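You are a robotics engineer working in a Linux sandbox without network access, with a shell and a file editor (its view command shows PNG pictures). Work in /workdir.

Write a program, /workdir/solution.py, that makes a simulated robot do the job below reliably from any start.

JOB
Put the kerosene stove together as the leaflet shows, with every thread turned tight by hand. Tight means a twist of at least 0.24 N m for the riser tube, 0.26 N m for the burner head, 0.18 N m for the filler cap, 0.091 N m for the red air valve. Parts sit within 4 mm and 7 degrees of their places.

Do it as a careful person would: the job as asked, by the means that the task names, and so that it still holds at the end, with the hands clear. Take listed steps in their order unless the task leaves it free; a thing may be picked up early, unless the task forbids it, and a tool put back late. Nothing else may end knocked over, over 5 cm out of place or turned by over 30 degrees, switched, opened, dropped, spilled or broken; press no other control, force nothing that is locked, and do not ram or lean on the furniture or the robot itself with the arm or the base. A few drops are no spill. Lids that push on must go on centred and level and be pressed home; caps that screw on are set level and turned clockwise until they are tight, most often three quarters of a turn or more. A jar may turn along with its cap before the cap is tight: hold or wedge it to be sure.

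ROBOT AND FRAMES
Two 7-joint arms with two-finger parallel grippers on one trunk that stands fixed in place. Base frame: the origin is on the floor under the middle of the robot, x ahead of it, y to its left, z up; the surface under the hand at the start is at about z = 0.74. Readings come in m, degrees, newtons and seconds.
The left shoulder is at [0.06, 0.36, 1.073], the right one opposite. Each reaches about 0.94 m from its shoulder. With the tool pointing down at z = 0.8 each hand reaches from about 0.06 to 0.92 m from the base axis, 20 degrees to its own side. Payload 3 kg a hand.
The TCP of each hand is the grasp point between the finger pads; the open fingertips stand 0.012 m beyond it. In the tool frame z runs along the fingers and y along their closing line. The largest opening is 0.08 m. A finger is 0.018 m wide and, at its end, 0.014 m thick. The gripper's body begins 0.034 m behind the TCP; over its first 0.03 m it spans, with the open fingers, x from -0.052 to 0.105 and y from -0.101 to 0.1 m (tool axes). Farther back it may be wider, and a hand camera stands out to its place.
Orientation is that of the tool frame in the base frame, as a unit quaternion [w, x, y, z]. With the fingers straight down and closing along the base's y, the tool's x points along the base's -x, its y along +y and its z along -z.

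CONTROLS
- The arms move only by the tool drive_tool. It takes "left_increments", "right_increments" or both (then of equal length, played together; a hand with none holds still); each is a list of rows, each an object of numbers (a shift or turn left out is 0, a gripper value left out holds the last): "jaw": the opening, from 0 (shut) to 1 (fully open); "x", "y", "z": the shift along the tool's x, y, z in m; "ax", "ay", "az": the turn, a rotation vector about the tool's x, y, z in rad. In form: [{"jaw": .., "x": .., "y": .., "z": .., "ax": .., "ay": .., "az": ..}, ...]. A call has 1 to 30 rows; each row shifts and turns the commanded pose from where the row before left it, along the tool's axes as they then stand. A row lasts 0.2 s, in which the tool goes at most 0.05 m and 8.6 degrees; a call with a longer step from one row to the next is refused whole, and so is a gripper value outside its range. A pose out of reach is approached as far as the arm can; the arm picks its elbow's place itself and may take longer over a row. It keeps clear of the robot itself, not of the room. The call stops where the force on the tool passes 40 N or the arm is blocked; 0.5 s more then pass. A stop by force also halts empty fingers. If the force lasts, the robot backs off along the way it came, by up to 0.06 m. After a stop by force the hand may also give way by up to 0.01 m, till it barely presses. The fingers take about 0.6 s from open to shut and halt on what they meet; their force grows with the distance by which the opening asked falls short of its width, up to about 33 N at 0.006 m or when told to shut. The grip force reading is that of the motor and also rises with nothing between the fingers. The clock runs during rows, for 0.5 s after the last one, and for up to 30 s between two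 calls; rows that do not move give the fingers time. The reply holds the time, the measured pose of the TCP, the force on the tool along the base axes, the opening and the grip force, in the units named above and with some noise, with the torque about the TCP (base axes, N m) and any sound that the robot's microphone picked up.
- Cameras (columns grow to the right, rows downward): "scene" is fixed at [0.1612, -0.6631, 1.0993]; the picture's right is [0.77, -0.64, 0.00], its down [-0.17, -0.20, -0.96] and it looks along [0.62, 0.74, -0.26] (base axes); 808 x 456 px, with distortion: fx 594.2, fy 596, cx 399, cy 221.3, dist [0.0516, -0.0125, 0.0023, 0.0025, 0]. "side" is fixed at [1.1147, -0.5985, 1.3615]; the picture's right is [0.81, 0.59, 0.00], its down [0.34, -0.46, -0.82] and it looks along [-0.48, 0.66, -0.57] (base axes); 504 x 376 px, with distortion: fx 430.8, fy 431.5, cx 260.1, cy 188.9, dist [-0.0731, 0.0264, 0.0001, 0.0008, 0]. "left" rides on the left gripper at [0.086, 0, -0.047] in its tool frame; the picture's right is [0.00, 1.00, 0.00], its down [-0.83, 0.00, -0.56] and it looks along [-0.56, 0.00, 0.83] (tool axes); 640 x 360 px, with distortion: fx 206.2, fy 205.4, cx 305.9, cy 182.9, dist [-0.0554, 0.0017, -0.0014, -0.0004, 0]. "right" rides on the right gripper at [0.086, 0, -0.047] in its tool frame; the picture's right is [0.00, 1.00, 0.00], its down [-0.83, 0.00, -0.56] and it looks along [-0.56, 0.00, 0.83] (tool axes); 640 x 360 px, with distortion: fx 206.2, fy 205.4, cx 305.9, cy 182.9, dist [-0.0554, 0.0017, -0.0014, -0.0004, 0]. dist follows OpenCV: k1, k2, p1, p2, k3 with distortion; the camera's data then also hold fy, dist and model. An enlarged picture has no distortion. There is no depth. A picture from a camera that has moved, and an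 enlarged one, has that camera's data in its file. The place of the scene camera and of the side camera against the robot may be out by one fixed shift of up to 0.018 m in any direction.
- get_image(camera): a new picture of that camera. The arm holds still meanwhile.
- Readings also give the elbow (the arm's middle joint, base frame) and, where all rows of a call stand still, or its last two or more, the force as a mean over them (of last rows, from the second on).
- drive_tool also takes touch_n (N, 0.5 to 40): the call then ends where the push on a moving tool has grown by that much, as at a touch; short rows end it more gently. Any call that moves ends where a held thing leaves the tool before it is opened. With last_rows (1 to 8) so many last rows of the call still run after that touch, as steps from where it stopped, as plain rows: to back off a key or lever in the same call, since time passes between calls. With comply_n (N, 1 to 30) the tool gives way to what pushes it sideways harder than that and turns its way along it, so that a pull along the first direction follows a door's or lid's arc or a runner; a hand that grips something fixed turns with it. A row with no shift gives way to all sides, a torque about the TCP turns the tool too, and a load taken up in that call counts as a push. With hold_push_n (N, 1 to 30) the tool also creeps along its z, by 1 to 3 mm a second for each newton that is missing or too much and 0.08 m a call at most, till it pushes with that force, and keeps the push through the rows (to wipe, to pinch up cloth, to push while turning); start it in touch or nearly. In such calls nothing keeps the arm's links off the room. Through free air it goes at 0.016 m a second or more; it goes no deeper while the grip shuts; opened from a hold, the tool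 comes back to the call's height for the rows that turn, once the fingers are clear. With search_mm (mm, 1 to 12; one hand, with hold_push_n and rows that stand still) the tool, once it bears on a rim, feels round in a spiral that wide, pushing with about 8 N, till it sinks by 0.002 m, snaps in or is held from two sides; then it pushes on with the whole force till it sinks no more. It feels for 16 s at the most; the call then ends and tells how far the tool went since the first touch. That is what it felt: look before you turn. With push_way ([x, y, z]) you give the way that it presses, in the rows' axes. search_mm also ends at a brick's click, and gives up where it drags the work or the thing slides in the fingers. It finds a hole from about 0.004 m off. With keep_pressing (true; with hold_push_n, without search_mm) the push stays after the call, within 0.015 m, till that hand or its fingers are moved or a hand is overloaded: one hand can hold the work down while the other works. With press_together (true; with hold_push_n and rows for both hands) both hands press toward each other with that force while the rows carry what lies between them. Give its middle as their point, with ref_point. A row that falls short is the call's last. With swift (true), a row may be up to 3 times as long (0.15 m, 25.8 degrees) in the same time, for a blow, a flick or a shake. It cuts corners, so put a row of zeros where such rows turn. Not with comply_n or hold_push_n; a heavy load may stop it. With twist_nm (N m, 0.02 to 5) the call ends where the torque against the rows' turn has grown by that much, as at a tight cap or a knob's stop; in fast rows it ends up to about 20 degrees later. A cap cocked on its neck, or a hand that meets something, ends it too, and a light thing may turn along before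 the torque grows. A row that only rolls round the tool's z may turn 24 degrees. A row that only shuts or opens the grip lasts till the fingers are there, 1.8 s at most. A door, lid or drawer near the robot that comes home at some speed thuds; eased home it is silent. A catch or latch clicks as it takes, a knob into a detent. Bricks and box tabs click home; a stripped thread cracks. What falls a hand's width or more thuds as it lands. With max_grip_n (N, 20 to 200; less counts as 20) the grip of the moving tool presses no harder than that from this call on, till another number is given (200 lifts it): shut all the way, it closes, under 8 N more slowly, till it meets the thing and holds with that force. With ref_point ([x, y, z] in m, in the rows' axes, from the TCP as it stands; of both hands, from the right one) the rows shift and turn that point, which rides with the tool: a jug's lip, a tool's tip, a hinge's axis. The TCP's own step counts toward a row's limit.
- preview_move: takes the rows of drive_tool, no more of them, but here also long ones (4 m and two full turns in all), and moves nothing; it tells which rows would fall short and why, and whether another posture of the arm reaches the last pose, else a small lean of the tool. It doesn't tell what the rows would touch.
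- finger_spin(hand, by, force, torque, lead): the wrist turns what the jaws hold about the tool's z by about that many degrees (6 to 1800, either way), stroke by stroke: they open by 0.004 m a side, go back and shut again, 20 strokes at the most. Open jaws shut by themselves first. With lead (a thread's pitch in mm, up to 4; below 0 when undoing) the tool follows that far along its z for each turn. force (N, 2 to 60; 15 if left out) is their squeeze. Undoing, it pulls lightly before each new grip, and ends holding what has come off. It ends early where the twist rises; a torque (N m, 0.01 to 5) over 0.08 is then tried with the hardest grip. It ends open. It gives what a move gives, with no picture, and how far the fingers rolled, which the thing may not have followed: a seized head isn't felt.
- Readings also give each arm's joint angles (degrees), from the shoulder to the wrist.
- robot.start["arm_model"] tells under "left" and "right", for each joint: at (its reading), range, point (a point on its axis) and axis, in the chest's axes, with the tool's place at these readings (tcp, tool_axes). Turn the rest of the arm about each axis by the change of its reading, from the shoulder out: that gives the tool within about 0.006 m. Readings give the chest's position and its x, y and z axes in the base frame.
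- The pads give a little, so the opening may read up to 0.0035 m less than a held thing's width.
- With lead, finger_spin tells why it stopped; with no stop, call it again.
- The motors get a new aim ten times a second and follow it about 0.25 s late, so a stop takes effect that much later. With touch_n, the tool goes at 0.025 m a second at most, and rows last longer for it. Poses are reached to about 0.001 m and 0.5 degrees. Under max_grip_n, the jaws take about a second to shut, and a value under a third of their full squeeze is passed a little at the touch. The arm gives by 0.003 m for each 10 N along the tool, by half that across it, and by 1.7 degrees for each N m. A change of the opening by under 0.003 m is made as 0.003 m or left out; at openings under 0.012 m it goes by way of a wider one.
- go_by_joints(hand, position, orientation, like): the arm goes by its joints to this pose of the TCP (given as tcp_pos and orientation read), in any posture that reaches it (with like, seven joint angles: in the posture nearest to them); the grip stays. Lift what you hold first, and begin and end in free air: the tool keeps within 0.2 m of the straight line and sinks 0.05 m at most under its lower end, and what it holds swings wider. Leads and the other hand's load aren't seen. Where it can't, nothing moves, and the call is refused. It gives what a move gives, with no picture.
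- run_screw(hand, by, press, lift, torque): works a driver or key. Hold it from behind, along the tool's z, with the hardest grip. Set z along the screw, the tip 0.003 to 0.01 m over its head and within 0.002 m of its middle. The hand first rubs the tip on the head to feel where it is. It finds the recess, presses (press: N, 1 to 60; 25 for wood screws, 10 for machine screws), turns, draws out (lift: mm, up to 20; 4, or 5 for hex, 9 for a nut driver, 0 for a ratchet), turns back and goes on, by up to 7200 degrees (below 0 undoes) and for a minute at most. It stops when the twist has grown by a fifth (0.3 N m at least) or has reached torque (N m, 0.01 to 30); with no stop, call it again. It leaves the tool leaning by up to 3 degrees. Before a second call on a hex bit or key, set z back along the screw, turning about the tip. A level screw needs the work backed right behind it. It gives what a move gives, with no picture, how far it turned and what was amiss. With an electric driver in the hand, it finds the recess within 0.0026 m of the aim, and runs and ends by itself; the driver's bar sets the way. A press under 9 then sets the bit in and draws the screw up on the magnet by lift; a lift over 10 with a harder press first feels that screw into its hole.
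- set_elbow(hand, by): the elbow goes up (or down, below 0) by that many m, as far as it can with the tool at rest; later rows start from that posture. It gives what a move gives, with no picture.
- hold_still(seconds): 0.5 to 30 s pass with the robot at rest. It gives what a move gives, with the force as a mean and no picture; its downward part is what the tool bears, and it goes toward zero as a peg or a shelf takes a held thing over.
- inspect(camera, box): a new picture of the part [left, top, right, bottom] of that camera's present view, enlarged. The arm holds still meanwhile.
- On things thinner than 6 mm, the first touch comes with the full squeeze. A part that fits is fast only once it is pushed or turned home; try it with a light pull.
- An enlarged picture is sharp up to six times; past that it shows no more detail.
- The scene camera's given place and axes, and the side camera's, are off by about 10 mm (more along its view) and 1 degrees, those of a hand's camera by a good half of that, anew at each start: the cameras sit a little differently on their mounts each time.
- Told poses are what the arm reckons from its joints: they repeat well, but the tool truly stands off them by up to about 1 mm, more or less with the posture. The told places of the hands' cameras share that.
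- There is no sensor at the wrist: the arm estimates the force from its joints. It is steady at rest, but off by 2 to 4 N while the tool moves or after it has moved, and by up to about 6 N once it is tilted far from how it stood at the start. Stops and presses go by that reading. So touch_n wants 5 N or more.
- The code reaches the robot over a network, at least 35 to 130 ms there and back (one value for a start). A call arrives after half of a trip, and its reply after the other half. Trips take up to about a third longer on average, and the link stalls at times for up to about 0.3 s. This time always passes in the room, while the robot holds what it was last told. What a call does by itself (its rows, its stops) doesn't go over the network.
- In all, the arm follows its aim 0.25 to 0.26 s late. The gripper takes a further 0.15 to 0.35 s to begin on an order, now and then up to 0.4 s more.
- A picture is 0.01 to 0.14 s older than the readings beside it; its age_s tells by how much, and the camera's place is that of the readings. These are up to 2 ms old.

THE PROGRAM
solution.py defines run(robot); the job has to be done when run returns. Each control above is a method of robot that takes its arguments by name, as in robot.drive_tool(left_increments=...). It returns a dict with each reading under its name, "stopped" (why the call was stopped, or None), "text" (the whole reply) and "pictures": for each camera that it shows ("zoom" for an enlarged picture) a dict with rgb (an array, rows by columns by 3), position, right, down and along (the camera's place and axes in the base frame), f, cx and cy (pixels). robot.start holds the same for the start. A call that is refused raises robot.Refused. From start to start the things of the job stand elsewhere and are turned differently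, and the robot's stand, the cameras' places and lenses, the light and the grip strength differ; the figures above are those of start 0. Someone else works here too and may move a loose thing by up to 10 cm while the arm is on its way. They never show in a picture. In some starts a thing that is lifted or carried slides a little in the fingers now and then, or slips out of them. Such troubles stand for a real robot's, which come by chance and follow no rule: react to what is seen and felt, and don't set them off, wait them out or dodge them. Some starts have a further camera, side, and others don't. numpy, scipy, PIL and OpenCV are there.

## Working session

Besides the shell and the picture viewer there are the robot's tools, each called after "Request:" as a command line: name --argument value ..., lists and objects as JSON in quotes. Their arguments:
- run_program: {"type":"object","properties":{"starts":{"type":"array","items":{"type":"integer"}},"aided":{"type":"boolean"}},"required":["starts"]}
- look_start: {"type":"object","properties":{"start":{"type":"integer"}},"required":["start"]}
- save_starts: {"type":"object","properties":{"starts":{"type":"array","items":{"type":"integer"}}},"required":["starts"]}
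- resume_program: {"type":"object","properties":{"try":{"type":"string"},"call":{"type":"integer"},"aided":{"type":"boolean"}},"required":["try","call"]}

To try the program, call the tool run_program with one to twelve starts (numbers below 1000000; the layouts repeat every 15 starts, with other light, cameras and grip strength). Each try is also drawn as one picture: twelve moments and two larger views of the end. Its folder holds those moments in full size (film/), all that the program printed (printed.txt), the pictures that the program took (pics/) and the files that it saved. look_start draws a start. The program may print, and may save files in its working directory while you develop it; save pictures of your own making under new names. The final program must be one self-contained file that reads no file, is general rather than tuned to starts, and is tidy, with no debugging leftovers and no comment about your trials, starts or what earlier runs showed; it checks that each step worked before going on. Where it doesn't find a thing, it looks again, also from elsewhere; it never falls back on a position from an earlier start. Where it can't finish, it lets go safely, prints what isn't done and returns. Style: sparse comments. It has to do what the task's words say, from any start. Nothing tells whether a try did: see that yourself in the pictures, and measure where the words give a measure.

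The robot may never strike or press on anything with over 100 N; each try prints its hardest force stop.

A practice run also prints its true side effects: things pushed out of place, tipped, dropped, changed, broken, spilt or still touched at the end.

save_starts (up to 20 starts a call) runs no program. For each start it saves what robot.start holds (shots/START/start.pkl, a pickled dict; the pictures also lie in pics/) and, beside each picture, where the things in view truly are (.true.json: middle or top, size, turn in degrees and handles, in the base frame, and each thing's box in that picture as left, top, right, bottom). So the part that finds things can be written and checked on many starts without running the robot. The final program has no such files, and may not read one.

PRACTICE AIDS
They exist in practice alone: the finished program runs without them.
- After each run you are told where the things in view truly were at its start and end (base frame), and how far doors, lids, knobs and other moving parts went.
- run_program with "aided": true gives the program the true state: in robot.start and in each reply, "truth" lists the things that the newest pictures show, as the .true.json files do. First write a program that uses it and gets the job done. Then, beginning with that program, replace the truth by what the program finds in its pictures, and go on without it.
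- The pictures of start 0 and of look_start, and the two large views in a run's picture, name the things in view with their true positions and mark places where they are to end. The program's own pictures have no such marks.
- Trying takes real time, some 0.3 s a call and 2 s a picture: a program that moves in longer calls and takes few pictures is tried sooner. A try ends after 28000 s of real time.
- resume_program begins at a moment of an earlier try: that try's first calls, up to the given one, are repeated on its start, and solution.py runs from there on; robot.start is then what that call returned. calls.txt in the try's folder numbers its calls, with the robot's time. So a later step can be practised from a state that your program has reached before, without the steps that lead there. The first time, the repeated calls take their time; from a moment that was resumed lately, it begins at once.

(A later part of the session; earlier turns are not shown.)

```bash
        for stop in route(arm, q, Relief(self.world.cloud(self.held)), load):
            start = arm.q
            count = int(np.ceil(np.abs((stop - start) * [1, 1, 1, 1, 1, 1, 0.25]).max() / (40 * DEG) - 0.005))
            postures = np.linspace(start, stop, count + 1)[1:]
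            for posture, T in zip(postures, arm.chain.forward(postures)[0]):
                self.check(arm.go(T, posture))

    def reach(self, goal, near):
        """Travels to the pose or, at the end of the arm's reach, nearly there; in a posture like `near`."""
        inward = unit((self.arm.chain.shoulder - goal[:3, 3]) * [1, 1, 0])
        q, ok = self.arm.chain.follow(np.array([shifted(goal, inward * d * MM) for d in (0, 4, 8, 15)]), np.tile(near, (4, 1)))
        if not ok.any():
            raise Mishap('a pose is out of reach')
        self.travel(q[ok.argmax()])

    def check(self, stopped):
        if self.held and self.arm.opening < self.width - 4 * MM:
            lost, self.held = self.held, None
            self.world.forget(lost)
            raise Mishap(f'the {lost.name} slipped out of the fingers')
        if stopped:
            raise Mishap(f'the arm was stopped: {stopped}')

    def move(self, goal, length=0.03, **options):
        self.check(self.arm.move(goal, length, **options))

    def picture(self, points=None, margin=0.0):
        self.arm.rest()
        view = self.arm.picture(points, margin)
        self.check(None)
        if self.held:
            self.held.T = view.tool @ self.grip
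        return view

    def portrait(self, thing, margin=6 * MM):
        return self.picture(apply(thing.T, thing.model.corners), margin)

    def glance(self):
        """Takes a whole picture, forgets what is no longer where it was and names what is new."""
        world, view = self.world, self.picture()
        if world.leaflet.T is None or len(world.leaflet_views) < 4:
            world.find_leaflet(view)
        table = 1 - grown(view.likeness('table') < 0.3, 1)
        for thing in world.known(self.held, world.leaflet, *world.legs):
            if not thing.base and norm(thing.middle - view.eye) < 0.42:
                points = sample(view, thing.model, thing.T, 100)[0]
                seen = view.inside(view.project(points)) & ~hidden(points, view.eye, world.solids(thing) + view.blinds)
                bare = 0.75 if thing.model.radius < 0.05 else 0.25
                if seen.sum() > max(0.5 * len(seen), 10) and lookup(view, table, points[seen]).mean() > bare:
                    dbg('gone', thing.name, view=(view, [(thing.model, thing.T)], []))  #D
                    world.forget(thing)
        tried = []
        while world.missing() and len(tried) < 25:
            blob = next((b for b in world.blobs(view) if all(norm(b.mean(0) - p) > 6 * MM for p in tried)), None)
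            if blob is None:
                break
            tried.append(blob.mean(0))
            thing = world.learn(self.picture(blob, 0.015 + 0.15 * norm(np.ptp(blob, axis=0))), blob)
            dbg('blob', blob.mean(0)[:2] / MM, len(blob), thing and (thing.name, round(thing.certainty, 2), thing.middle / MM, round(np.arccos(thing.T[2, 2]) / DEG)))  #D
        return view

    def survey(self, wanted, at_least=0):
        """Looks at the table from one place after another until the wanted things are found."""
        lookouts = LOOKOUTS if at_least else sorted(LOOKOUTS, key=lambda lookout: lookout[0] != self.arm.side)
        for k, (side, place, yaw, pitch) in enumerate(lookouts):
            if k >= at_least and all(t.T is not None for t in wanted):
                return
            arm = self.arms[side]
            q, ok = arm.chain.solve([pose(place, aimed(yaw * DEG, pitch * DEG))])
            if ok[0] and (arm is self.arm or not self.held):
                self.use(arm)
                self.travel(q[0])
                if not self.held and arm.opening < 0.07:
                    arm.jaw(FULL_OPENING)
                self.glance()
        for thing in wanted:
            if thing.T is None:
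                raise Mishap(f'the {thing.name} is not to be seen')

    def measure(self, thing, view):
        """Fits a thing that stands by itself to a close picture. False if it is not there."""
        others, model = self.world.solids(thing), thing.model
        tilt = 0.02 if thing in (self.world.tank, *self.world.legs) else 0.004 if thing.upright else 0.015
        guesses = [turned(thing.T, EZ * a * DEG, thing.middle) for a in ((0, -3, 3) if model.folds or not thing.upright else (0,))]
        T, edges = locate([view], model, guesses, [7 * MM, 7 * MM, 0], [6 * MM, 6 * MM, 1 * MM, tilt, tilt, 0.1], others)
        colours = colour_fit(view, model, T, others)[1]
        dbg('measure', thing.name, round(edges, 2), round(colours, 2), (apply(T, model.centre) - thing.middle) / MM, T[:3, 3] / MM, view=(view, [(model, T)], others))  #D
        if edges < 0.22 or colours < 0.3:
            return False
        thing.T = T
        return True

    def look_again(self, thing):
        if not self.measure(thing, self.portrait(thing, 10 * MM)):
            self.world.forget(thing.base or thing)
            raise Mishap(f'the {thing.name} is not where it should be')

    def take(self, thing, transfer):
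        """Looks at the thing from close by and grips it."""
        arm, grasp, world = transfer.arm, transfer.grasp, self.world
        dbg('take', thing.name, arm.side, round(transfer.cost, 2), 'pitch', round(grasp.pitch / DEG), grasp.G[:3, 3] / MM, 'lean', round(np.arccos(-(transfer.source @ grasp.G)[2, 2]) / DEG), round(np.arccos(-(transfer.goal @ grasp.G)[2, 2]) / DEG), 'goal', transfer.goal[:3, 3] / MM, round(np.arccos(transfer.goal[2, 2]) / DEG))  #D
        self.use(arm)
        thing.T = transfer.source
        goal = thing.T @ grasp.G
        self.reach(shifted(goal, backing(goal) * STAND_OFF), transfer.pick)
        arm.jaw(ajar(grasp.width))
        before = {t: t.middle for t in world.known()}
        self.glance()
        if thing.T is None or any(t.T is not None and norm(t.middle - p) > 0.012 for t, p in before.items()):
            raise Mishap('something on the table has moved')
        self.look_again(thing)
        goal = thing.T @ grasp.G
        thing.failures[arm.side, grasp.kind] += 1
        self.close_on(thing, grasp, shifted(goal, EZ * max(-over_table(goal, arm.opening), 0)))
        thing.failures[arm.side, grasp.kind] -= 1
        thing.attach(None)
        self.held, self.grasp, self.width = thing, grasp, arm.opening
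        self.grip = inv(arm.T) @ thing.T
        self.grip = shifted(self.grip, -EY * (self.grip @ grasp.G @ lift(PAD_MIDDLE))[1, 3])

    def close_on(self, thing, grasp, goal):
        arm, near = self.arm, shifted(goal, backing(goal) * 0.028)
        self.move(near, 0.02)
        arm.settle(near, 0.8 * MM)
        arm.move(goal, 4 * MM, touch_n=7)
        dbg('at grasp', (arm.T - goal)[:3, 3] / MM, arm.read('ft_force'))  #D
        if norm((arm.T - goal)[:3, 3]) > 3 * MM:
            arm.move(shifted(goal, backing(goal) * STAND_OFF))
            raise Mishap(f'the fingers met something beside the {thing.name}')
        arm.settle(goal, 0.6 * MM)
        arm.jaw(0)
        dbg('gripped', round(arm.opening / MM, 1), round(grasp.width / MM, 1), arm.read('grip_force'), arm.read('ft_force'))  #D
        if not -4 * MM < arm.opening - grasp.width < 2.5 * MM:
            self.let_go(grasp.width)
            raise Mishap(f'the grip on the {thing.name} failed')

    def let_go(self, width, way=None):
        arm = self.arm
        if self.held:
            self.held.T, self.held = arm.T @ self.grip, None
        arm.jaw(min(width + 4 * MM, FULL_OPENING))
        arm.jaw(ajar(width))
        arm.move(shifted(arm.T, (backing(arm.T) if way is None else way) * STAND_OFF), 0.015)

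    def measure_grip(self):
        """Fits the held thing to a picture: it may have slid in the fingers."""
        thing, model = self.held, self.held.model
        thing.T = self.arm.T @ self.grip
        views = [self.portrait(thing, 8 * MM)]
        if model is LEG:
            views.append(self.picture(apply(thing.T, [0 * EZ, 0.02 * EZ]), 0.015))
        others, tool = self.world.solids(thing), views[0].tool
        slack, pads = [2 * MM, 0.5 * MM, 2 * MM, 0.01, 0.03, 0.01], apply(tool, EZ * PAD_MIDDLE)
        T, edges = locate(views, model, [thing.T], [2 * MM, 0, 2 * MM], slack, others, tool[:3, :3])
        swung = [turned(thing.T, tool[:3, 1] * a, pads) for a in np.arange(-8, 9) * min(4 * DEG, 2.5 * MM / model.radius)]
        far, far_edges = locate(views, model, swung, [9 * MM, 0, 9 * MM], slack, others, tool[:3, :3])
        near_edges = edges  #D
        if far_edges > edges + 0.06:
            T, edges = far, far_edges
        grip = inv(tool) @ T
        dbg('in hand', thing.name, round(near_edges, 2), round(far_edges, 2), (grip - self.grip)[:3, 3] / MM, rotvec(grip[:3, :3] @ self.grip[:3, :3].T) / DEG, view=(views[0], [(model, T)], others))  #D
        if edges < 0.2:
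            raise Mishap(f'the {thing.name} is not to be made out in the hand')
        thing.T, self.grip = T, grip

    def set_down(self, goal, near):
        """Carries the held thing to a pose on the table and leaves it there."""
        arm, thing = self.arm, self.held
        self.reach(shifted(goal @ inv(self.grip), EZ * 0.03), near)
        with contextlib.suppress(Mishap):
            self.measure_grip()
        self.check(None)
        goal = goal @ inv(self.grip)
        lowest = min(apply(goal @ self.grip, thing.model.cloud)[:, 2].min() - TABLE, over_table(goal, ajar(self.width)))
        self.move(shifted(goal, EZ * (5 * MM - lowest)), 0.01)
        arm.move(shifted(goal, EZ * (-1.5 * MM - lowest)), 1.5 * MM, touch_n=5)
        dbg('set down', round((arm.T - goal)[2, 3] / MM + lowest / MM, 1), arm.read('ft_force'))  #D
        self.let_go(self.grasp.width)
        rest = min(thing.rests, key=lambda T: abs(np.arccos(T[2, 2]) - np.arccos(thing.T[2, 2])))
        up = unit(thing.T[2, :3] * [1, 1, 0] if abs(rest[2, 2]) < 0.99 else EX) * norm(rest[2, :2]) + EZ * rest[2, 2]
        T = turned(thing.T, swing(thing.T[:3, :3] @ up, EZ), thing.T[:3, 3])
        thing.T = pose([*T[:2, 3], TABLE + rest[2, 3]], T[:3, :3])
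        self.look_again(thing)

    def drag(self, thing, transfer):
        """Moves the tank or the block just over the table's top."""
        arm, clearance = transfer.arm, (3 if thing is self.world.tank else 1) * MM
        self.take(thing, transfer)
        sunk = TABLE - apply(thing.T, thing.model.cloud)[:, 2].min()
        try:
            for up in [shifted(arm.T, EZ * (clearance + sunk))] * 3:
                self.move(up, 2 * MM, wait=2)
            dbg('lifted', sunk / MM, (arm.T - up)[2, 3] / MM, arm.read('ft_force'))  #D
            goal = transfer.goal @ inv(self.grip)
            self.move(shifted(goal, EZ * clearance), 5 * MM, turn=2 * DEG, touch_n=18)
            dbg('dragged', (arm.T - goal)[:3, 3] / MM, arm.read('ft_force'))  #D
        finally:
            if self.held:
                arm.move(shifted(arm.T, -EZ * (clearance + 3 * MM)), 1.5 * MM, touch_n=12)
                self.let_go(transfer.grasp.width)
        thing.T = levelled(thing.T)
        self.look_again(thing)
E
cat > src/j_order.py <<'E'


# ---------------------------------------------------------------- making room

# seat: the part's pose on its host; depth: how far it goes on or in; travel: how much of that a thread takes
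Step = collections.namedtuple('Step', 'part host seat depth travel torque', defaults=[0.0, 0.0])


def leaflet_steps(w):
    return [
        Step(w.strainer, w.tank, NECK @ lift(-14 * MM), 14 * MM),
        Step(w.filler_cap, w.tank, NECK @ lift(-11 * MM), 20 * MM, 3 * MM, 0.18),
        Step(w.valve, w.filler_cap, lift(24 * MM), 8 * MM, 3 * MM, 0.091),
        Step(w.plunger, w.tank, PUMP @ lift(-32 * MM), 32 * MM),
        Step(w.riser, w.tank, BOSS @ lift(3 * MM), 8 * MM, 2 * MM, 0.24),
        Step(w.cup, w.riser, lift(26.2 * MM), 15 * MM),
        Step(w.burner, w.riser, lift(29.1 * MM), 12 * MM, 3 * MM, 0.26),
        Step(w.inner_cap, w.burner, lift(50 * MM), 10 * MM),
        Step(w.outer_cap, w.burner, lift(44 * MM), 21 * MM),
        Step(w.guard, w.burner, lift(33 * MM), 38 * MM),
        *(Step(leg, w.tank, socket @ lift(-28 * MM), 28 * MM) for leg, socket in zip(w.legs, SOCKETS)),
        Step(w.ring, w.tank, lift(200.6 * MM), 9 * MM),
    ]


def levelled(T):
    return pose([*T[:2, 3], TABLE]) @ spin(heading(T[:3, 0]))


class Workshop(Cell):
    """Brings parts within reach, and moves aside what is in the hand's way."""

    def __init__(self, robot):
        super().__init__(robot)
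        self.steps = {step.part: step for step in leaflet_steps(self.world)}
        self.block_home = None

    def seat(self, step):
        host = step.host
        return (host.T if host.fitted or host is self.world.tank else self.seat(self.steps[host])) @ step.seat

    def seat_site(self, step, relief):
        seat = self.seat(step) @ lift(step.travel)
        return Site([seat @ spin(a) for a in TURNS[::8 if step.part is self.world.ring else 1]], relief, seat[:3, 2])

    def foreseen(self, part, *skip):
        """The relief as it will be when the part's turn comes."""
        earlier = list(itertools.takewhile(lambda t: t is not part, self.steps))
        stove = [apply(self.seat(self.steps[t]), t.model.cloud) for t in earlier]
        return Relief(np.concatenate([self.world.cloud(part, *earlier, *skip), *stove]))

    def pick(self, part, relief, goal=None):
        return cheapest(transfers(self.arms.values(), part, Site(spun(part, part.T), relief), goal))

    def spots(self, thing, room, count=12):
        """Free places on the table, the handiest first."""
        world, radius = self.world, thing.model.radius
        cloud = np.r_[world.cloud(thing), room[room[:, 2] < TABLE + 2 * radius + 0.03], self.block_way()]
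        points = grid([0.2, 0.6, 0], 0.015) + [0.72, 0, TABLE]
        gap, tall_gap = (cKDTree(c[:, :2]).query(points[:, :2])[0] for c in (cloud, cloud[cloud[:, 2] > TABLE + 0.05]))
        inset = world.inset(points) - radius
        far = np.sort([np.maximum(norm(points[:, :2] - a.chain.shoulder[:2]) - 0.73, 0) for a in self.arms.values()], 0)
        cost = (3 * np.maximum(0.05 + radius - gap, 0) + 1.5 * np.maximum(0.14 - tall_gap, 0) + 3 * np.maximum(0.05 - inset, 0)
                + 3 * far[0] + 0.25 * np.minimum(far[1], 0.15) + 0.15 * norm(points - thing.middle))
        cost[(gap < radius + 0.012) | (inset < 0.015)] = np.inf
        for _ in range(count):
            if np.isfinite(cost.min()):
                yield points[cost.argmin()]
                cost[norm(points - points[cost.argmin()]) < 0.06] = np.inf

    def relay(self, part, room=np.zeros((0, 3))):
        """Puts the part elsewhere on the table, as well placed for its step as can be."""
        arms, now, later = self.arms.values(), Relief(self.world.cloud(part)), self.foreseen(part)
        source, seat = Site(spun(part, part.T), now), self.seat_site(self.steps[part], later)
        options = []
        for spot, rest in itertools.product(self.spots(part, room), part.rests):
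            tipping = part.model.tipping if rest[2, 2] > 0.99 else 45 * DEG
            if rest[2, 2] < min(part.T[2, 2], 0) - 0.3 or tipping < 5 * DEG:
                continue
            onward = np.array([t.cost for t in transfers(arms, part, Site(resting(part, rest, spot), later), seat)])
            alike = len(onward) if rest[2, 2] > 0.99 and not part.model.folds else 2
            onward = np.minimum(onward.reshape(-1, alike).min(1).repeat(alike), 12 - 2 * rest[2, 2])
            tilts = [t for t in np.array([0, 10, -10, 20, -20]) * DEG
                     if not t or abs(t) < tipping / 2 and abs(rest[2, 2] - part.T[2, 2]) > 0.2]
            goal = Site([T for t in tilts for T in resting(part, rest, spot, t)], now,
                        costs=np.concatenate([onward + 3 * abs(t) for t in tilts]))
            options.append(cheapest(transfers(arms, part, source, goal)))
            if sum(bool(o) and o.cost < 9 for o in options) >= 3:
                break
        transfer = cheapest(options)
        if not transfer:
            raise Mishap(f'there is no place to put the {part.name}')
        self.take(part, transfer)
        self.move(shifted(self.arm.T, EZ * 0.03), 0.01)
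        self.set_down(transfer.goal, transfer.place)

    def put_away(self):
        """Lays what the hand holds on the table."""
        part, grasp = self.held, self.grasp._replace(G=inv(self.grip))
        relief, spots = Relief(self.world.cloud(part)), list(self.spots(part, np.zeros((0, 3)), 6))
        for tilt in np.array([0, 10, -10, 20, -20, 35, -35]) * DEG:
            rests = [r for r in part.rests if r[2, 2] < 0.99 or part.model.tipping > max(2 * abs(tilt), 5 * DEG)]
            poses = [T for spot in spots for rest in rests for T in resting(part, rest, spot, tilt)]
            if poses:
                costs, q = Site(poses, relief, costs=np.array([1 - T[2, 2] for T in poses])).rate(self.arm, [grasp])
                if np.isfinite(costs.min()):
                    return self.set_down(poses[costs.argmin()], q[0, costs.argmin()])
        raise Mishap(f'there is no place to put the {part.name}')

    def make_way(self, part, room=np.zeros((0, 3)), depth=0):
        """Moves aside whatever keeps the hands from the part, and keeps it out of `room` too."""
        world = self.world
        if self.pick(part, Relief(world.cloud(part))):
            return
        small = sorted((t for t in world.known(part) if t in self.steps and not t.base), key=lambda t: -norm(t.middle - part.middle))
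        big = [world.block] + [world.tank] * (not world.riser.fitted)
        blockers = [t for t in big + small if t not in (part, part.base) and norm(t.middle - part.middle) < 0.45]
        pick = lambda ignored: self.pick(part, Relief(world.cloud(part, *world.group(*ignored))))
        transfer = depth < 2 and pick(blockers)
        if not transfer:
            raise Mishap(f'the {part.name} cannot be reached')
        for thing in list(blockers):
            harder = pick([t for t in blockers if t is not thing])
            if harder:
                transfer = harder
                blockers.remove(thing)
        dbg('make way', part.name, [t.name for t in blockers])  #D
        room = np.r_[room, room_for(transfer)]
        for thing in reversed(blockers):
            if thing in big:
                self.shift(thing, room, part)
            else:
                self.make_way(thing, room, depth + 1)
                self.relay(thing, room)

    def unfit(self, poses):
        """How far each of the tank's poses is from one in which it stands firm with its threads and sockets in reach."""
        points = np.array([T[:3, 3] for T in (BOSS, NECK, PUMP @ lift(0.03), *SOCKETS)])
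        points = points @ poses[:, :3, :3].transpose(0, 2, 1) + poses[:, None, :3, 3]
        far = np.min([norm(points[..., :2] - a.chain.shoulder[:2]) for a in self.arms.values()], 0)
        beyond = far - [0.775, 0.775, 0.81, 0.85, 0.85, 0.85]
        return np.maximum(beyond.max(1), (0.012 - self.world.inset(points[:, 3:])).max(1))

    def block_way(self):
        """Points on the table that the block passes on its way home."""
        if self.block_home is None or self.world.block.T is None:
            return np.zeros((0, 3))
        foot = BLOCK.cloud[BLOCK.cloud[:, 2] < MM]
        return underside(np.concatenate([apply(T, foot) for T in between(self.world.block.T, self.block_home, 8)]))

    def shift(self, thing, room=np.zeros((0, 3)), spare=None, home=None):
        """Drags the tank or the block out of `room`, or home. Parts in its way are moved first, except the one to spare."""
        world, group, start = self.world, self.world.group(thing), levelled(thing.T)
        around, reach, turns = (start, 0.3, (0, -15, 15, -35, 35)) if home is None else (home, 0.016, (0, -8, 8))
        goals = np.concatenate([shifted([around @ spin(a * DEG)] * len(shifts), shifts)
                                for shifts in [grid([0.7 * reach, reach, 0], min(reach, 0.015))] for a in turns])
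        costs = norm((goals - around)[:, :3, 3]) + 0.06 * norm((goals - around)[:, :3, 0])
        if thing is world.tank:
            costs += 0.6 * np.abs(goals[:, 1, 3]) + np.where(self.unfit(goals) < -0.01, 0, np.inf)
            room = np.r_[room, self.block_way()]
        else:
            costs += 4 * np.maximum(0.02 - np.min([world.inset(goals @ [x, 0, 0, 1]) for x in (-0.1, 0.1)], 0), 0)
        shape = Relief(np.concatenate([apply(start @ inv(thing.T) @ t.T, t.model.cloud) for t in group]))

        def hits(poses, points, berth):
            points = np.maximum(points, [-np.inf, -np.inf, TABLE + BERTHS[berth] + MM])
            return shape.gaps(start @ inv(poses), points, [berth])[0] < 0 if len(points) else np.zeros(len(poses), bool)

        loose = [t for t in world.known(spare) if t in self.steps and not t.base]
        fixed, feet = underside(world.cloud(*group, *loose)), [underside(apply(t.T, t.model.cloud)) for t in loose]
        usable = np.flatnonzero(np.isfinite(costs))
        usable = usable[~hits(goals[usable], np.r_[room, fixed], 4 if home is None else 2)]
        options = []
        for k in usable[costs[usable].argsort()][:900:1 + len(usable) // 900]:
            way = between(start, goals[k], int(norm(apply(goals[k] - start, thing.model.corners)).max() / 0.01) + 1)
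            if not hits(way[1:], fixed, 2).any():
                met = [t for t, foot in zip(loose, feet) if hits(way[1:], foot, 2).any() or hits(way[-1:], foot, 4).any()]
                options.append((costs[k] + 0.2 * len(met), k, way, met))
        for _, k, way, met in sorted(options, key=lambda o: o[:2])[:120:3]:
            relief = Relief(world.cloud(*group, *met))
            source = Site([thing.T], Relief(world.cloud(thing, *met)))
            transfer = cheapest(transfers(self.arms.values(), thing, source, Site(way[-1:], relief)))
            if transfer and relief.hand_gap(way @ transfer.grasp.G, transfer.grasp.width + 2 * MM).min() > -MM:
                break
        else:
            raise Mishap(f'the {thing.name} cannot be moved aside')
        dbg('shift', thing.name, start[:2, 3] / MM, way[-1][:2, 3] / MM, round(heading((inv(start) @ way[-1])[:3, 0]) / DEG), [t.name for t in met])  #D
        swept = underside(np.concatenate([apply(T, thing.model.cloud) for T in way]))
        for part in met:
            self.make_way(part, np.r_[room, swept], 1)
            self.relay(part, np.r_[room, swept])
        if thing is world.block and self.block_home is None:
            self.block_home = start
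        self.drag(thing, transfer)

    def prepare(self):
        """While the tank is still bare: stands it within reach, and fetches the parts that the stove would shut in."""
        world = self.world
        for _ in range(10):
            self.survey(world.things[1:])
            loose = [t for t in self.steps if not t.fitted]
            shut_in = next((t for t in loose if not self.pick(t, self.foreseen(t, world.block, *loose))), None)
            if self.unfit(world.tank.T[None])[0] > 0 or not world.tank.T[2, 2] > np.cos(2.5 * DEG):
                self.shift(world.tank)
            elif shut_in and self.pick(shut_in, Relief(world.cloud(shut_in))):
                self.relay(shut_in)
            elif shut_in:
                self.make_way(shut_in)
            else:
                return
E
cat > src/k_job.py <<'E'


# ---------------------------------------------------------------- the job

class Job(Workshop):
    def __init__(self, robot):
        super().__init__(robot)
        self.tight = set()

    def done(self, step):
        return step.part.fitted and (not step.torque or step.part in self.tight)

    def fetch(self, step):
        """Takes the part so that it can go straight to its seat."""
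        part, world = step.part, self.world
        for _ in range(6):
            self.survey([part, world.tank])
            relief = Relief(world.cloud(part))
            transfer = self.pick(part, relief, self.seat_site(step, relief))
            if transfer:
                self.take(part, transfer)
                self.move(shifted(self.arm.T, EZ * 0.04), 0.01)
                return transfer
            if self.pick(part, relief):
                self.relay(part)
            else:
                self.make_way(part)
        raise Mishap(f'the {part.name} cannot be brought to its seat')

    def find_seat(self, step):
        """Measures the tank and the step's host from close by."""
        world, part, tank = self.world, step.part, self.world.tank
        points = apply(self.seat(step), [EZ * step.depth, EZ * 0])
        views = [self.picture(points, max(norm(part.model.corners[:, :2]).max(), 0.016) + 4 * MM), self.glance()]
        if tank.T is None or norm(apply(self.seat(step), EZ * 0) - points[1]) > 5 * MM:
            raise Mishap('the tank has moved')
        T, edges = locate(views, TANK, [tank.T], [4 * MM, 4 * MM, 0], [4 * MM, 4 * MM, 1 * MM, 0.004, 0.004, 0.03], world.solids(tank))
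        dbg('tank', round(edges, 2), (T - tank.T)[:3, 3] / MM, rotvec(T[:3, :3] @ tank.T[:3, :3].T) / DEG, T[:3, 3] / MM, view=(views[0], [(TANK, T)], world.solids(tank)))  #D
        if edges < 0.22:
            world.forget(tank)
            raise Mishap('the tank has moved')
        tank.T = T
        if step.host is not tank:
            T, edges = refine(views[:1], step.host.model, step.host.T, [0.6 * MM] * 3 + [0.01] * 3, world.solids(step.host))
            dbg('host', step.host.name, round(edges, 2), (T - step.host.T)[:3, 3] / MM, rotvec(T[:3, :3] @ step.host.T[:3, :3].T) / DEG, view=(views[0], [(step.host.model, T)], world.solids(step.host)))  #D
            step.host.T = T

    def aim(self, step):
        """The tool's pose with the held part on its seat."""
        part = step.part
        self.measure_grip()
        self.find_seat(step)
        seat = self.seat(step) @ lift(step.travel)
        R = rot(swing(part.T[:3, 2], seat[:3, 2])) @ part.T[:3, :3]
        if part is self.world.ring:
            R = R @ rot(EZ * wrap(heading(R.T @ seat[:3, 0]), 2 * np.pi / 3))
        return pose(seat[:3, 3], R) @ inv(self.grip)

    def insert(self, step, goal):
        """Puts the held part on its seat, or on the start of its thread. False if it doesn't go there."""
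        arm, axis, foot = self.arm, (goal @ self.grip)[:3, 2], self.grip[:3, 3]
        off = lambda: apply(arm.T - goal, foot)
        above = shifted(goal, axis * (step.depth - step.travel + 3 * MM))
        self.move(above, 0.01, about=foot)
        arm.settle(above, 0.25 * MM, foot)
        dbg('above', apply(arm.T - above, foot) / MM, arm.read('ft_force'))  #D
        stopped = arm.move(shifted(goal, -axis * 6 * MM), 2 * MM, touch_n=7)
        arm.drive(pause(3))
        dbg('inserted', round(off() @ axis / MM, 1), off() / MM, arm.read('ft_force'), stopped and stopped[:60])  #D
        if off() @ axis > (step.depth - step.travel) / 2:
            arm.drive(pause(2), hold_push_n=10, search_mm=3, push_way=(-axis @ arm.T[:3, :3]).tolist())
            dbg('searched', round(off() @ axis / MM, 1), off() / MM, arm.read('ft_force'), arm.readings['text'].split('clock')[0])  #D
        self.check(None)
        return off() @ axis < (step.depth - step.travel) / 2

    def inspect_fit(self, step, T):
        """Measures the part near its seat. Returns how far it stands over it, or None if it isn't there."""
        part, seat = step.part, self.seat(step)
        part.T = pose(apply(seat, EZ * step.travel / 2), rot(swing(T[:3, 2], seat[:3, 2])) @ T[:3, :3])
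        view, others = self.portrait(part, 8 * MM), self.world.solids(part)
        guesses = [part.T @ spin(a) for a in (TURNS[:12] if part is self.world.valve else [0])]
        T, edges = locate([view], part.model, guesses, [0, 0, 9 * MM], [0.5 * MM, 0.5 * MM, 5 * MM, 0.02, 0.02, 0.1], others, seat[:3, :3])
        dbg('fitted', part.name, round(edges, 2), round(colour_fit(view, part.model, T, others)[1], 2), (inv(seat) @ T)[:3, 3] / MM, round(angle_between(seat[:3, 2], T[:3, 2]) / DEG, 1), 'in tank', (inv(self.world.tank.T) @ T)[:3, 3] / MM, view=(view, [(part.model, T)], others))  #D
        part.T = T
        return (inv(seat) @ T)[2, 3] if edges > 0.2 else None

    def place(self, step):
        part = step.part
        transfer = self.fetch(step)
        self.reach(transfer.goal @ lift(step.depth + 0.03) @ inv(self.grip), transfer.place)
        for _ in range(3):
            goal = self.aim(step)
            axis = (goal @ self.grip)[:3, 2]
            if self.insert(step, goal):
                break
            self.move(shifted(goal, axis * (step.depth + 0.03)), 0.01)
        else:
            raise Mishap(f'the {part.name} does not go onto its seat')
        self.let_go(transfer.grasp.width, axis)
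        part.attach(self.world.tank)
        if self.inspect_fit(step, part.T) is None:
            self.world.forget(part)
            raise Mishap(f'the {part.name} is not on its seat')

    def plan_strokes(self, step):
        """The arm, grasp, posture and first pose for turning a part, and the angle of a stroke."""
        part, valve = step.part, step.part is self.world.valve
        site = Site([part.T @ spin(a) for a in TURNS], Relief(self.world.cloud(part)))
        some = [g for g in grasps(part.model, part.grips) if g.kind == (0, 0, 0)][:4]
        for count in (12,) if valve else (12, 9, 6, 4, 2):
            options = []
            for arm in self.arms.values():
                for grasp, cost, q in zip(some, *site.rate(arm, some)):
                    jumps = np.where(np.abs(q - np.roll(q, 1, 0)).max(1) > 40 * DEG, np.inf, 0)
                    worst = np.max([cost] + [np.roll(cost, k + 1) + np.roll(jumps, k) for k in range(count)], 0)
                    k = worst[::12].argmin() * 12 if valve else worst.argmin()
                    options.append(Transfer(worst[k] + grasp.cost + 0.3 * (arm is not self.arm), arm, grasp, site.poses[k], pick=q[k]))
            if cheapest(options):
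                return cheapest(options), count * 15 * DEG
        raise Mishap(f'there is no room to turn the {part.name}')

    def tighten(self, step):
        part = step.part
        plan, stroke = self.plan_strokes(step)
        arm, grasp = plan.arm, plan.grasp
        dbg('tighten', part.name, arm.side, round(plan.cost, 2), round(stroke / DEG), grasp.G[:3, 3] / MM)  #D
        self.use(arm)
        self.reach(shifted(plan.source @ grasp.G, EZ * 0.045), plan.pick)
        wide = ajar(0.028 if part is self.world.valve else grasp.width)
        arm.jaw(wide)
        if self.inspect_fit(step, plan.source) is None:
            self.world.forget(part)
            raise Mishap(f'the {part.name} is not on its thread')
        start = pose(part.T[:3, 3]) @ spin(heading(plan.source[:3, 0]) + wrap(heading(part.T[:3, 0]) - heading(plan.source[:3, 0]), np.pi))
        grip = start @ grasp.G @ pose(-EX * 0.9 * MM * 0)
        self.close_on(part, grasp, grip)
        total = 0
        for _ in range(10):
            a = arm.T
            rows = rows_to(a, turned(a, -EZ * (stroke - 0.01), start[:3, 3]), 0.01, 4 * DEG, apply(inv(a), start[:3, 3]))
            for k in range(0, len(rows), 8):
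                b = arm.T
                stopped = arm.drive(rows[k:k + 8], hold_push_n=5, twist_nm=max(step.torque * 1.3, 0.15))
                total += rotvec(b[:3, :3] @ arm.T[:3, :3].T)[2] / DEG
                dbg('turn', round(total), round((arm.T - grip)[2, 3] / MM, 1), arm.read('ft_force'), arm.read('wrist_torque'), round(arm.opening / MM, 1), stopped and stopped[:70])  #D
                if stopped:
                    break
            if stopped:
                break
            arm.jaw(wide)
            arm.move(turned(arm.T, EZ * stroke / 2, start[:3, 3]), turn=20 * DEG)
            arm.move(grip, turn=20 * DEG)
            arm.settle(grip, 0.5 * MM)
            arm.jaw(0)
        self.probe(step, start[:3, 3])  #D
        self.let_go(wide - 12 * MM)
        self.inspect_fit(step, part.T)
        self.tight.add(part)

    def persist(self, task, *arguments, tries=6):
        """Does the task, and begins it anew after a mishap. False if it never works."""
        for _ in range(tries):
            try:
                if self.held:
                    self.put_away()
                task(*arguments)
                return True
            except Mishap as mishap:
                print(f'Mishap: {mishap}.')
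                dbg('MISHAP', mishap)  #D
        return False

    def carry_out(self, step):
        if not step.part.fitted:
            self.place(step)
        if step.torque:
            self.tighten(step)

    def return_block(self):
        block = self.world.block
        self.survey([block])
        astray = inv(self.block_home) @ block.T
        if norm(astray[:2, 3]) > 0.03 or abs(heading(astray[:3, 0])) > 15 * DEG:
            self.shift(block, home=self.block_home)

    def work(self):
        for arm in self.arms.values():
            arm.calibrate()
        self.persist(self.survey, self.world.things, 4, tries=2)
        self.persist(self.prepare)
        for step in self.steps.values():
            if not self.persist(self.carry_out, step):
                break
        if self.block_home is not None and not self.persist(self.return_block, tries=3):
            print('The block is not back in its place.')
        self.persist(self.park, tries=3)


def run(robot):
    job = Job(robot)
    job.work()
    undone = [step.part.name for step in job.steps.values() if not job.done(step)]
    print('Not done: ' + ', '.join(undone) + '.' if undone else 'The stove is put together.')
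E
rm src/j_job.py
python3 - <<'E'
exec(open('tools/sub.py').read())
sub('a_geom.py',"import collections\n","import collections\nimport contextlib\n")
sub('a_geom.py',"""    @functools.cached_property
    def rests(self):""","""    @functools.cached_property
    def tipping(self):
        \"\"\"The tilt at which it topples from its foot.\"\"\"
        return np.arctan2(norm(self.corners[self.corners[:, 2] < 0.1 * MM, :2]).max(), self.cloud[:, 2].mean())

    @functools.cached_property
    def rests(self):""")
E
cat > dev/t_job.py <<'E'
exec(open('/workdir/dev/offline.py').read())
LOG=[]
def dbg(*a,**k):
    if a[0] in('make way','shift','MISHAP'): LOG.append(' '.join(str(x.round().astype(int).tolist() if isinstance(x,np.ndarray) else x) for x in a).replace("'",''))
print=lambda *a,_p=print,**k: _p(*a,**k) if k else None
def goto(self,q):
    arm=self.arm; load=apply(self.grip,self.held.model.cloud) if self.held else np.zeros((1,3))
    route(arm,q,Relief(self.world.cloud(self.held)),load); put(arm,q)
def put(arm,q):
    T=arm.chain.forward(q[None])[0][0]; r=arm.readings
    r[f'{arm.side}_joint angles']=q/DEG; r[f'{arm.side}_tcp_pos']=T[:3,3]; r[f'{arm.side}_orientation']=np.roll(Rotation.from_matrix(T[:3,:3]).as_quat(),1)
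def amove(arm,goal,*a,**k):
    q,ok=arm.chain.follow(goal[None],arm.q[None]); put(arm,q[0])
Arm.move=amove; Arm.calibrate=lambda a:True
def jaw(arm,o): arm.readings[f'{arm.side}_opening']=o
Arm.jaw=jaw
def take(self,thing,tr):
    self.use(tr.arm); thing.T=tr.source; g=tr.source@tr.grasp.G
    self.reach(shifted(g,backing(g)*STAND_OFF),tr.pick); put(tr.arm,tr.pick); tr.arm.jaw(tr.grasp.width)
    thing.attach(None); self.held,self.grasp,self.width,self.grip=thing,tr.grasp,tr.grasp.width,inv(tr.grasp.G); self.last=tr
def release(self,T):
    self.arm.move(T@inv(self.grip)); self.held.T=T; self.held=None; self.arm.jaw(ajar(self.width)); self.arm.move(shifted(self.arm.T,backing(self.arm.T)*STAND_OFF))
def set_down(self,goal,near):
    t=self.held; self.reach(shifted(goal@inv(self.grip),EZ*.03),near); release(self,goal)
    rest=min(t.rests,key=lambda T:abs(np.arccos(T[2,2])-np.arccos(np.clip(t.T[2,2],-1,1))))
    up=unit(t.T[2,:3]*[1,1,0] if abs(rest[2,2])<.99 else EX)*norm(rest[2,:2])+EZ*rest[2,2]
    T=turned(t.T,swing(t.T[:3,:3]@up,EZ),t.T[:3,3]); t.T=pose([*T[:2,3],TABLE+rest[2,3]],T[:3,:3])
    LOG.append(f'relay {t.name} {self.arm.side[0]}{self.last.cost:.1f} to {goal[:2,3].round(2)} tilt {np.arccos(np.clip(goal[2,2],-1,1))/DEG:.0f}')
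def drag(self,thing,tr): self.take(thing,tr); release(self,tr.goal)
def place(self,step):
    tr=self.fetch(step); self.reach(tr.goal@lift(step.depth+.03)@inv(self.grip),tr.place); release(self,tr.goal@lift(-step.travel)); step.part.attach(self.world.tank)
    if tr.cost>1.5: LOG.append(f'({step.part.name} {tr.cost:.1f}/{tr.grasp.pitch/DEG:.0f})')
def tighten(self,step):
    p,s=self.plan_strokes(step); self.use(p.arm); self.reach(shifted(p.source@p.grasp.G,EZ*.045),p.pick); self.tight.add(step.part)
    if s<3: LOG.append(f'({step.part.name} stroke {s/DEG:.0f})')
Cell.travel=goto; Cell.take=take; Cell.set_down=set_down; Cell.drag=drag; Job.place=place; Job.tighten=tighten; Cell.survey=lambda *a:None
_p=Job.persist; Job.persist=lambda s,*a,tries=0:_p(s,*a,tries=2)
if __name__=='__main__':
  for n in map(int,sys.argv[1:]):
    job=make_job(n%15,n//15); t0=time.time(); LOG.clear()
    if n%15==6: job.world.tank.T=turned(job.world.tank.T,-EY*5*DEG,np.array([.551,0,.754]))
    job.work()
    print(n,'OK' if all(map(job.done,job.steps.values())) else 'FAILED',round(time.time()-t0),'; '.join(LOG),flush=True)
E
sed -i 's/    for l,s in zip(w.legs,SLOTS): l.T=w.block.T@s\n//' dev/offline.py
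cat > tools/par.sh <<'E'
#!/bin/bash
# par.sh script args...: runs the script on two cores, half of the arguments each
export OMP_NUM_THREADS=1 OPENBLAS_NUM_THREADS=1; s=$1; shift; A=(); B=(); i=0
for x in "$@"; do if ((i++%2)); then B+=($x); else A+=($x); fi; done
timeout ${TMO:-550} python3 $s "${A[@]}" > /tmp/a.txt 2>&1 & timeout ${TMO:-550} python3 $s "${B[@]}" > /tmp/b.txt 2>&1; wait; cat /tmp/a.txt /tmp/b.txt
E
chmod +x tools/par.sh; tools/par.sh dev/t_job.py $(seq 0 14)
```

```text
0 FAILED 118 relay air valve l15.4 to [0.7  0.46] tilt 90; relay air valve l15.2 to [0.7  0.46] tilt 90; relay air valve l15.2 to [0.7  0.46] tilt 90; relay air valve l15.2 to [0.7  0.46] tilt 90; relay air valve l15.2 to [0.7  0.46] tilt 90; relay air valve l15.2 to [0.7  0.46] tilt 90; MISHAP the air valve cannot be brought to its seat; relay air valve l15.2 to [0.7  0.46] tilt 90; relay air valve l15.2 to [0.7  0.46] tilt 90; relay air valve l15.2 to [0.7  0.46] tilt 90; relay air valve l15.2 to [0.7  0.46] tilt 90; relay air valve l15.2 to [0.7  0.46] tilt 90; relay air valve l15.2 to [0.7  0.46] tilt 90; MISHAP the air valve cannot be brought to its seat
2 FAILED 127 relay air valve l15.5 to [0.78 0.29] tilt 90; relay air valve l15.2 to [0.78 0.29] tilt 90; relay air valve l15.2 to [0.78 0.29] tilt 90; relay air valve l15.2 to [0.78 0.29] tilt 90; relay air valve l15.2 to [0.78 0.29] tilt 90; relay air valve l15.2 to [0.78 0.29] tilt 90; MISHAP the air valve cannot be brought to its seat; relay air valve l15.2 to [0.78 0.29] tilt 90; relay air valve l15.2 to [0.78 0.29] tilt 90; relay air valve l15.2 to [0.78 0.29] tilt 90; relay air valve l15.2 to [0.78 0.29] tilt 90; relay air valve l15.2 to [0.78 0.29] tilt 90; relay air valve l15.2 to [0.78 0.29] tilt 90; MISHAP the air valve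 cannot be brought to its seat
4 FAILED 131 relay air valve l15.3 to [0.69 0.34] tilt 90; relay air valve l15.2 to [0.69 0.34] tilt 90; relay air valve l15.2 to [0.69 0.34] tilt 90; relay air valve l15.2 to [0.69 0.34] tilt 90; relay air valve l15.2 to [0.69 0.34] tilt 90; relay air valve l15.2 to [0.69 0.34] tilt 90; MISHAP the air valve cannot be brought to its seat; relay air valve l15.2 to [0.69 0.34] tilt 90; relay air valve l15.2 to [0.69 0.34] tilt 90; relay air valve l15.2 to [0.69 0.34] tilt 90; relay air valve l15.2 to [0.69 0.34] tilt 90; relay air valve l15.2 to [0.69 0.34] tilt 90; relay air valve l15.2 to [0.69 0.34] tilt 90; MISHAP the air valve cannot be brought to its seat
6 FAILED 139 shift tank [617, 32] [662, 2] 0 []; relay air valve l15.3 to [0.62 0.42] tilt 90; relay air valve l15.2 to [0.62 0.42] tilt 90; relay air valve l15.2 to [0.62 0.42] tilt 90; relay air valve l15.2 to [0.62 0.42] tilt 90; relay air valve l15.2 to [0.62 0.42] tilt 90; relay air valve l15.2 to [0.62 0.42] tilt 90; MISHAP the air valve cannot be brought to its seat; relay air valve l15.2 to [0.62 0.42] tilt 90; relay air valve l15.2 to [0.62 0.42] tilt 90; relay air valve l15.2 to [0.62 0.42] tilt 90; relay air valve l15.2 to [0.62 0.42] tilt 90; relay air valve l15.2 to [0.62 0.42] tilt 90; relay air valve l15.2 to [0.62 0.42] tilt 90; MISHAP the air valve cannot be brought to its seat
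1 FAILED 162 make way spirit cup [tank]; shift tank [674, -19] [659, 71] 0 [strainer]; relay strainer l1.2 to [0.63 0.21] tilt 0; make way air valve [tank]; shift tank [659, 71] [659, -4] 0 []; relay spirit cup r2.0 to [ 0.69 -0.5 ] tilt 0; (filler cap 1.6/10); relay air valve l15.2 to [0.62 0.23] tilt 90; relay air valve l15.2 to [0.62 0.23] tilt 90; relay air valve l15.2 to [0.62 0.23] tilt 90; relay air valve l15.2 to [0.62 0.23] tilt 90; relay air valve l15.2 to [0.62 0.23] tilt 90; relay air valve l15.2 to [0.62 0.23] tilt 90; MISHAP the air valve cannot be brought to its seat; relay air valve l15.2 to [0.62 0.23] tilt 90; relay air valve l15.2 to [0.62 0.23] tilt 90; relay air valve l15.2 to [0.62 0.23] tilt 90; relay air valve l15.2 to [0.62 0.23] tilt 90; relay air valve l15.2 to [0.62 0.23] tilt 90; relay air valve l15.2 to [0.62 0.23] tilt 90; MISHAP the air valve cannot be brought to its seat
3 FAILED 117 shift tank [814, 177] [784, 177] -35 []; relay air valve r15.7 to [ 0.67 -0.15] tilt 90; relay air valve r15.2 to [ 0.69 -0.14] tilt 90; relay air valve r15.2 to [ 0.62 -0.16] tilt 90; relay air valve r15.2 to [ 0.62 -0.16] tilt 90; relay air valve r15.2 to [ 0.62 -0.16] tilt 90; relay air valve r15.2 to [ 0.62 -0.16] tilt 90; MISHAP the air valve cannot be brought to its seat; relay air valve r15.2 to [ 0.62 -0.16] tilt 90; relay air valve r15.2 to [ 0.62 -0.16] tilt 90; relay air valve r15.2 to [ 0.62 -0.16] tilt 90; relay air valve r15.2 to [ 0.62 -0.16] tilt 90; relay air valve r15.2 to [ 0.62 -0.16] tilt 90; relay air valve r15.2 to [ 0.62 -0.16] tilt 90; MISHAP the air valve cannot be brought to its seat
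5 FAILED 146 relay outer flame cap r2.1 to [0.69 0.2 ] tilt 0; (filler cap 1.9/-30); relay air valve l15.5 to [0.62 0.23] tilt 90; relay air valve l15.4 to [0.76 0.22] tilt 90; relay air valve l15.2 to [0.61 0.24] tilt 90; relay air valve l15.2 to [0.61 0.24] tilt 90; relay air valve l15.2 to [0.61 0.24] tilt 90; relay air valve l15.2 to [0.61 0.24] tilt 90; MISHAP the air valve cannot be brought to its seat; relay air valve l15.2 to [0.61 0.24] tilt 90; relay air valve l15.2 to [0.61 0.24] tilt 90; relay air valve l15.2 to [0.61 0.24] tilt 90; relay air valve l15.2 to [0.61 0.24] tilt 90; relay air valve l15.2 to [0.61 0.24] tilt 90; relay air valve l15.2 to [0.61 0.24] tilt 90; MISHAP the air valve cannot be brought to its seat
7 FAILED 105 make way riser tube [tank]; shift tank [750, 183] [780, 153] 35 []; relay air valve l15.3 to [0.74 0.58] tilt 90; relay air valve l15.2 to [0.74 0.58] tilt 90; relay air valve l15.2 to [0.74 0.58] tilt 90; relay air valve l15.2 to [0.74 0.58] tilt 90; relay air valve l15.2 to [0.74 0.58] tilt 90; relay air valve l15.2 to [0.74 0.58] tilt 90; MISHAP the air valve cannot be brought to its seat; relay air valve l15.2 to [0.74 0.58] tilt 90; relay air valve l15.2 to [0.74 0.58] tilt 90; relay air valve l15.2 to [0.74 0.58] tilt 90; relay air valve l15.2 to [0.74 0.58] tilt 90; relay air valve l15.2 to [0.74 0.58] tilt 90; relay air valve l15.2 to [0.74 0.58] tilt 90; MISHAP the air valve cannot be brought to its seat
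```

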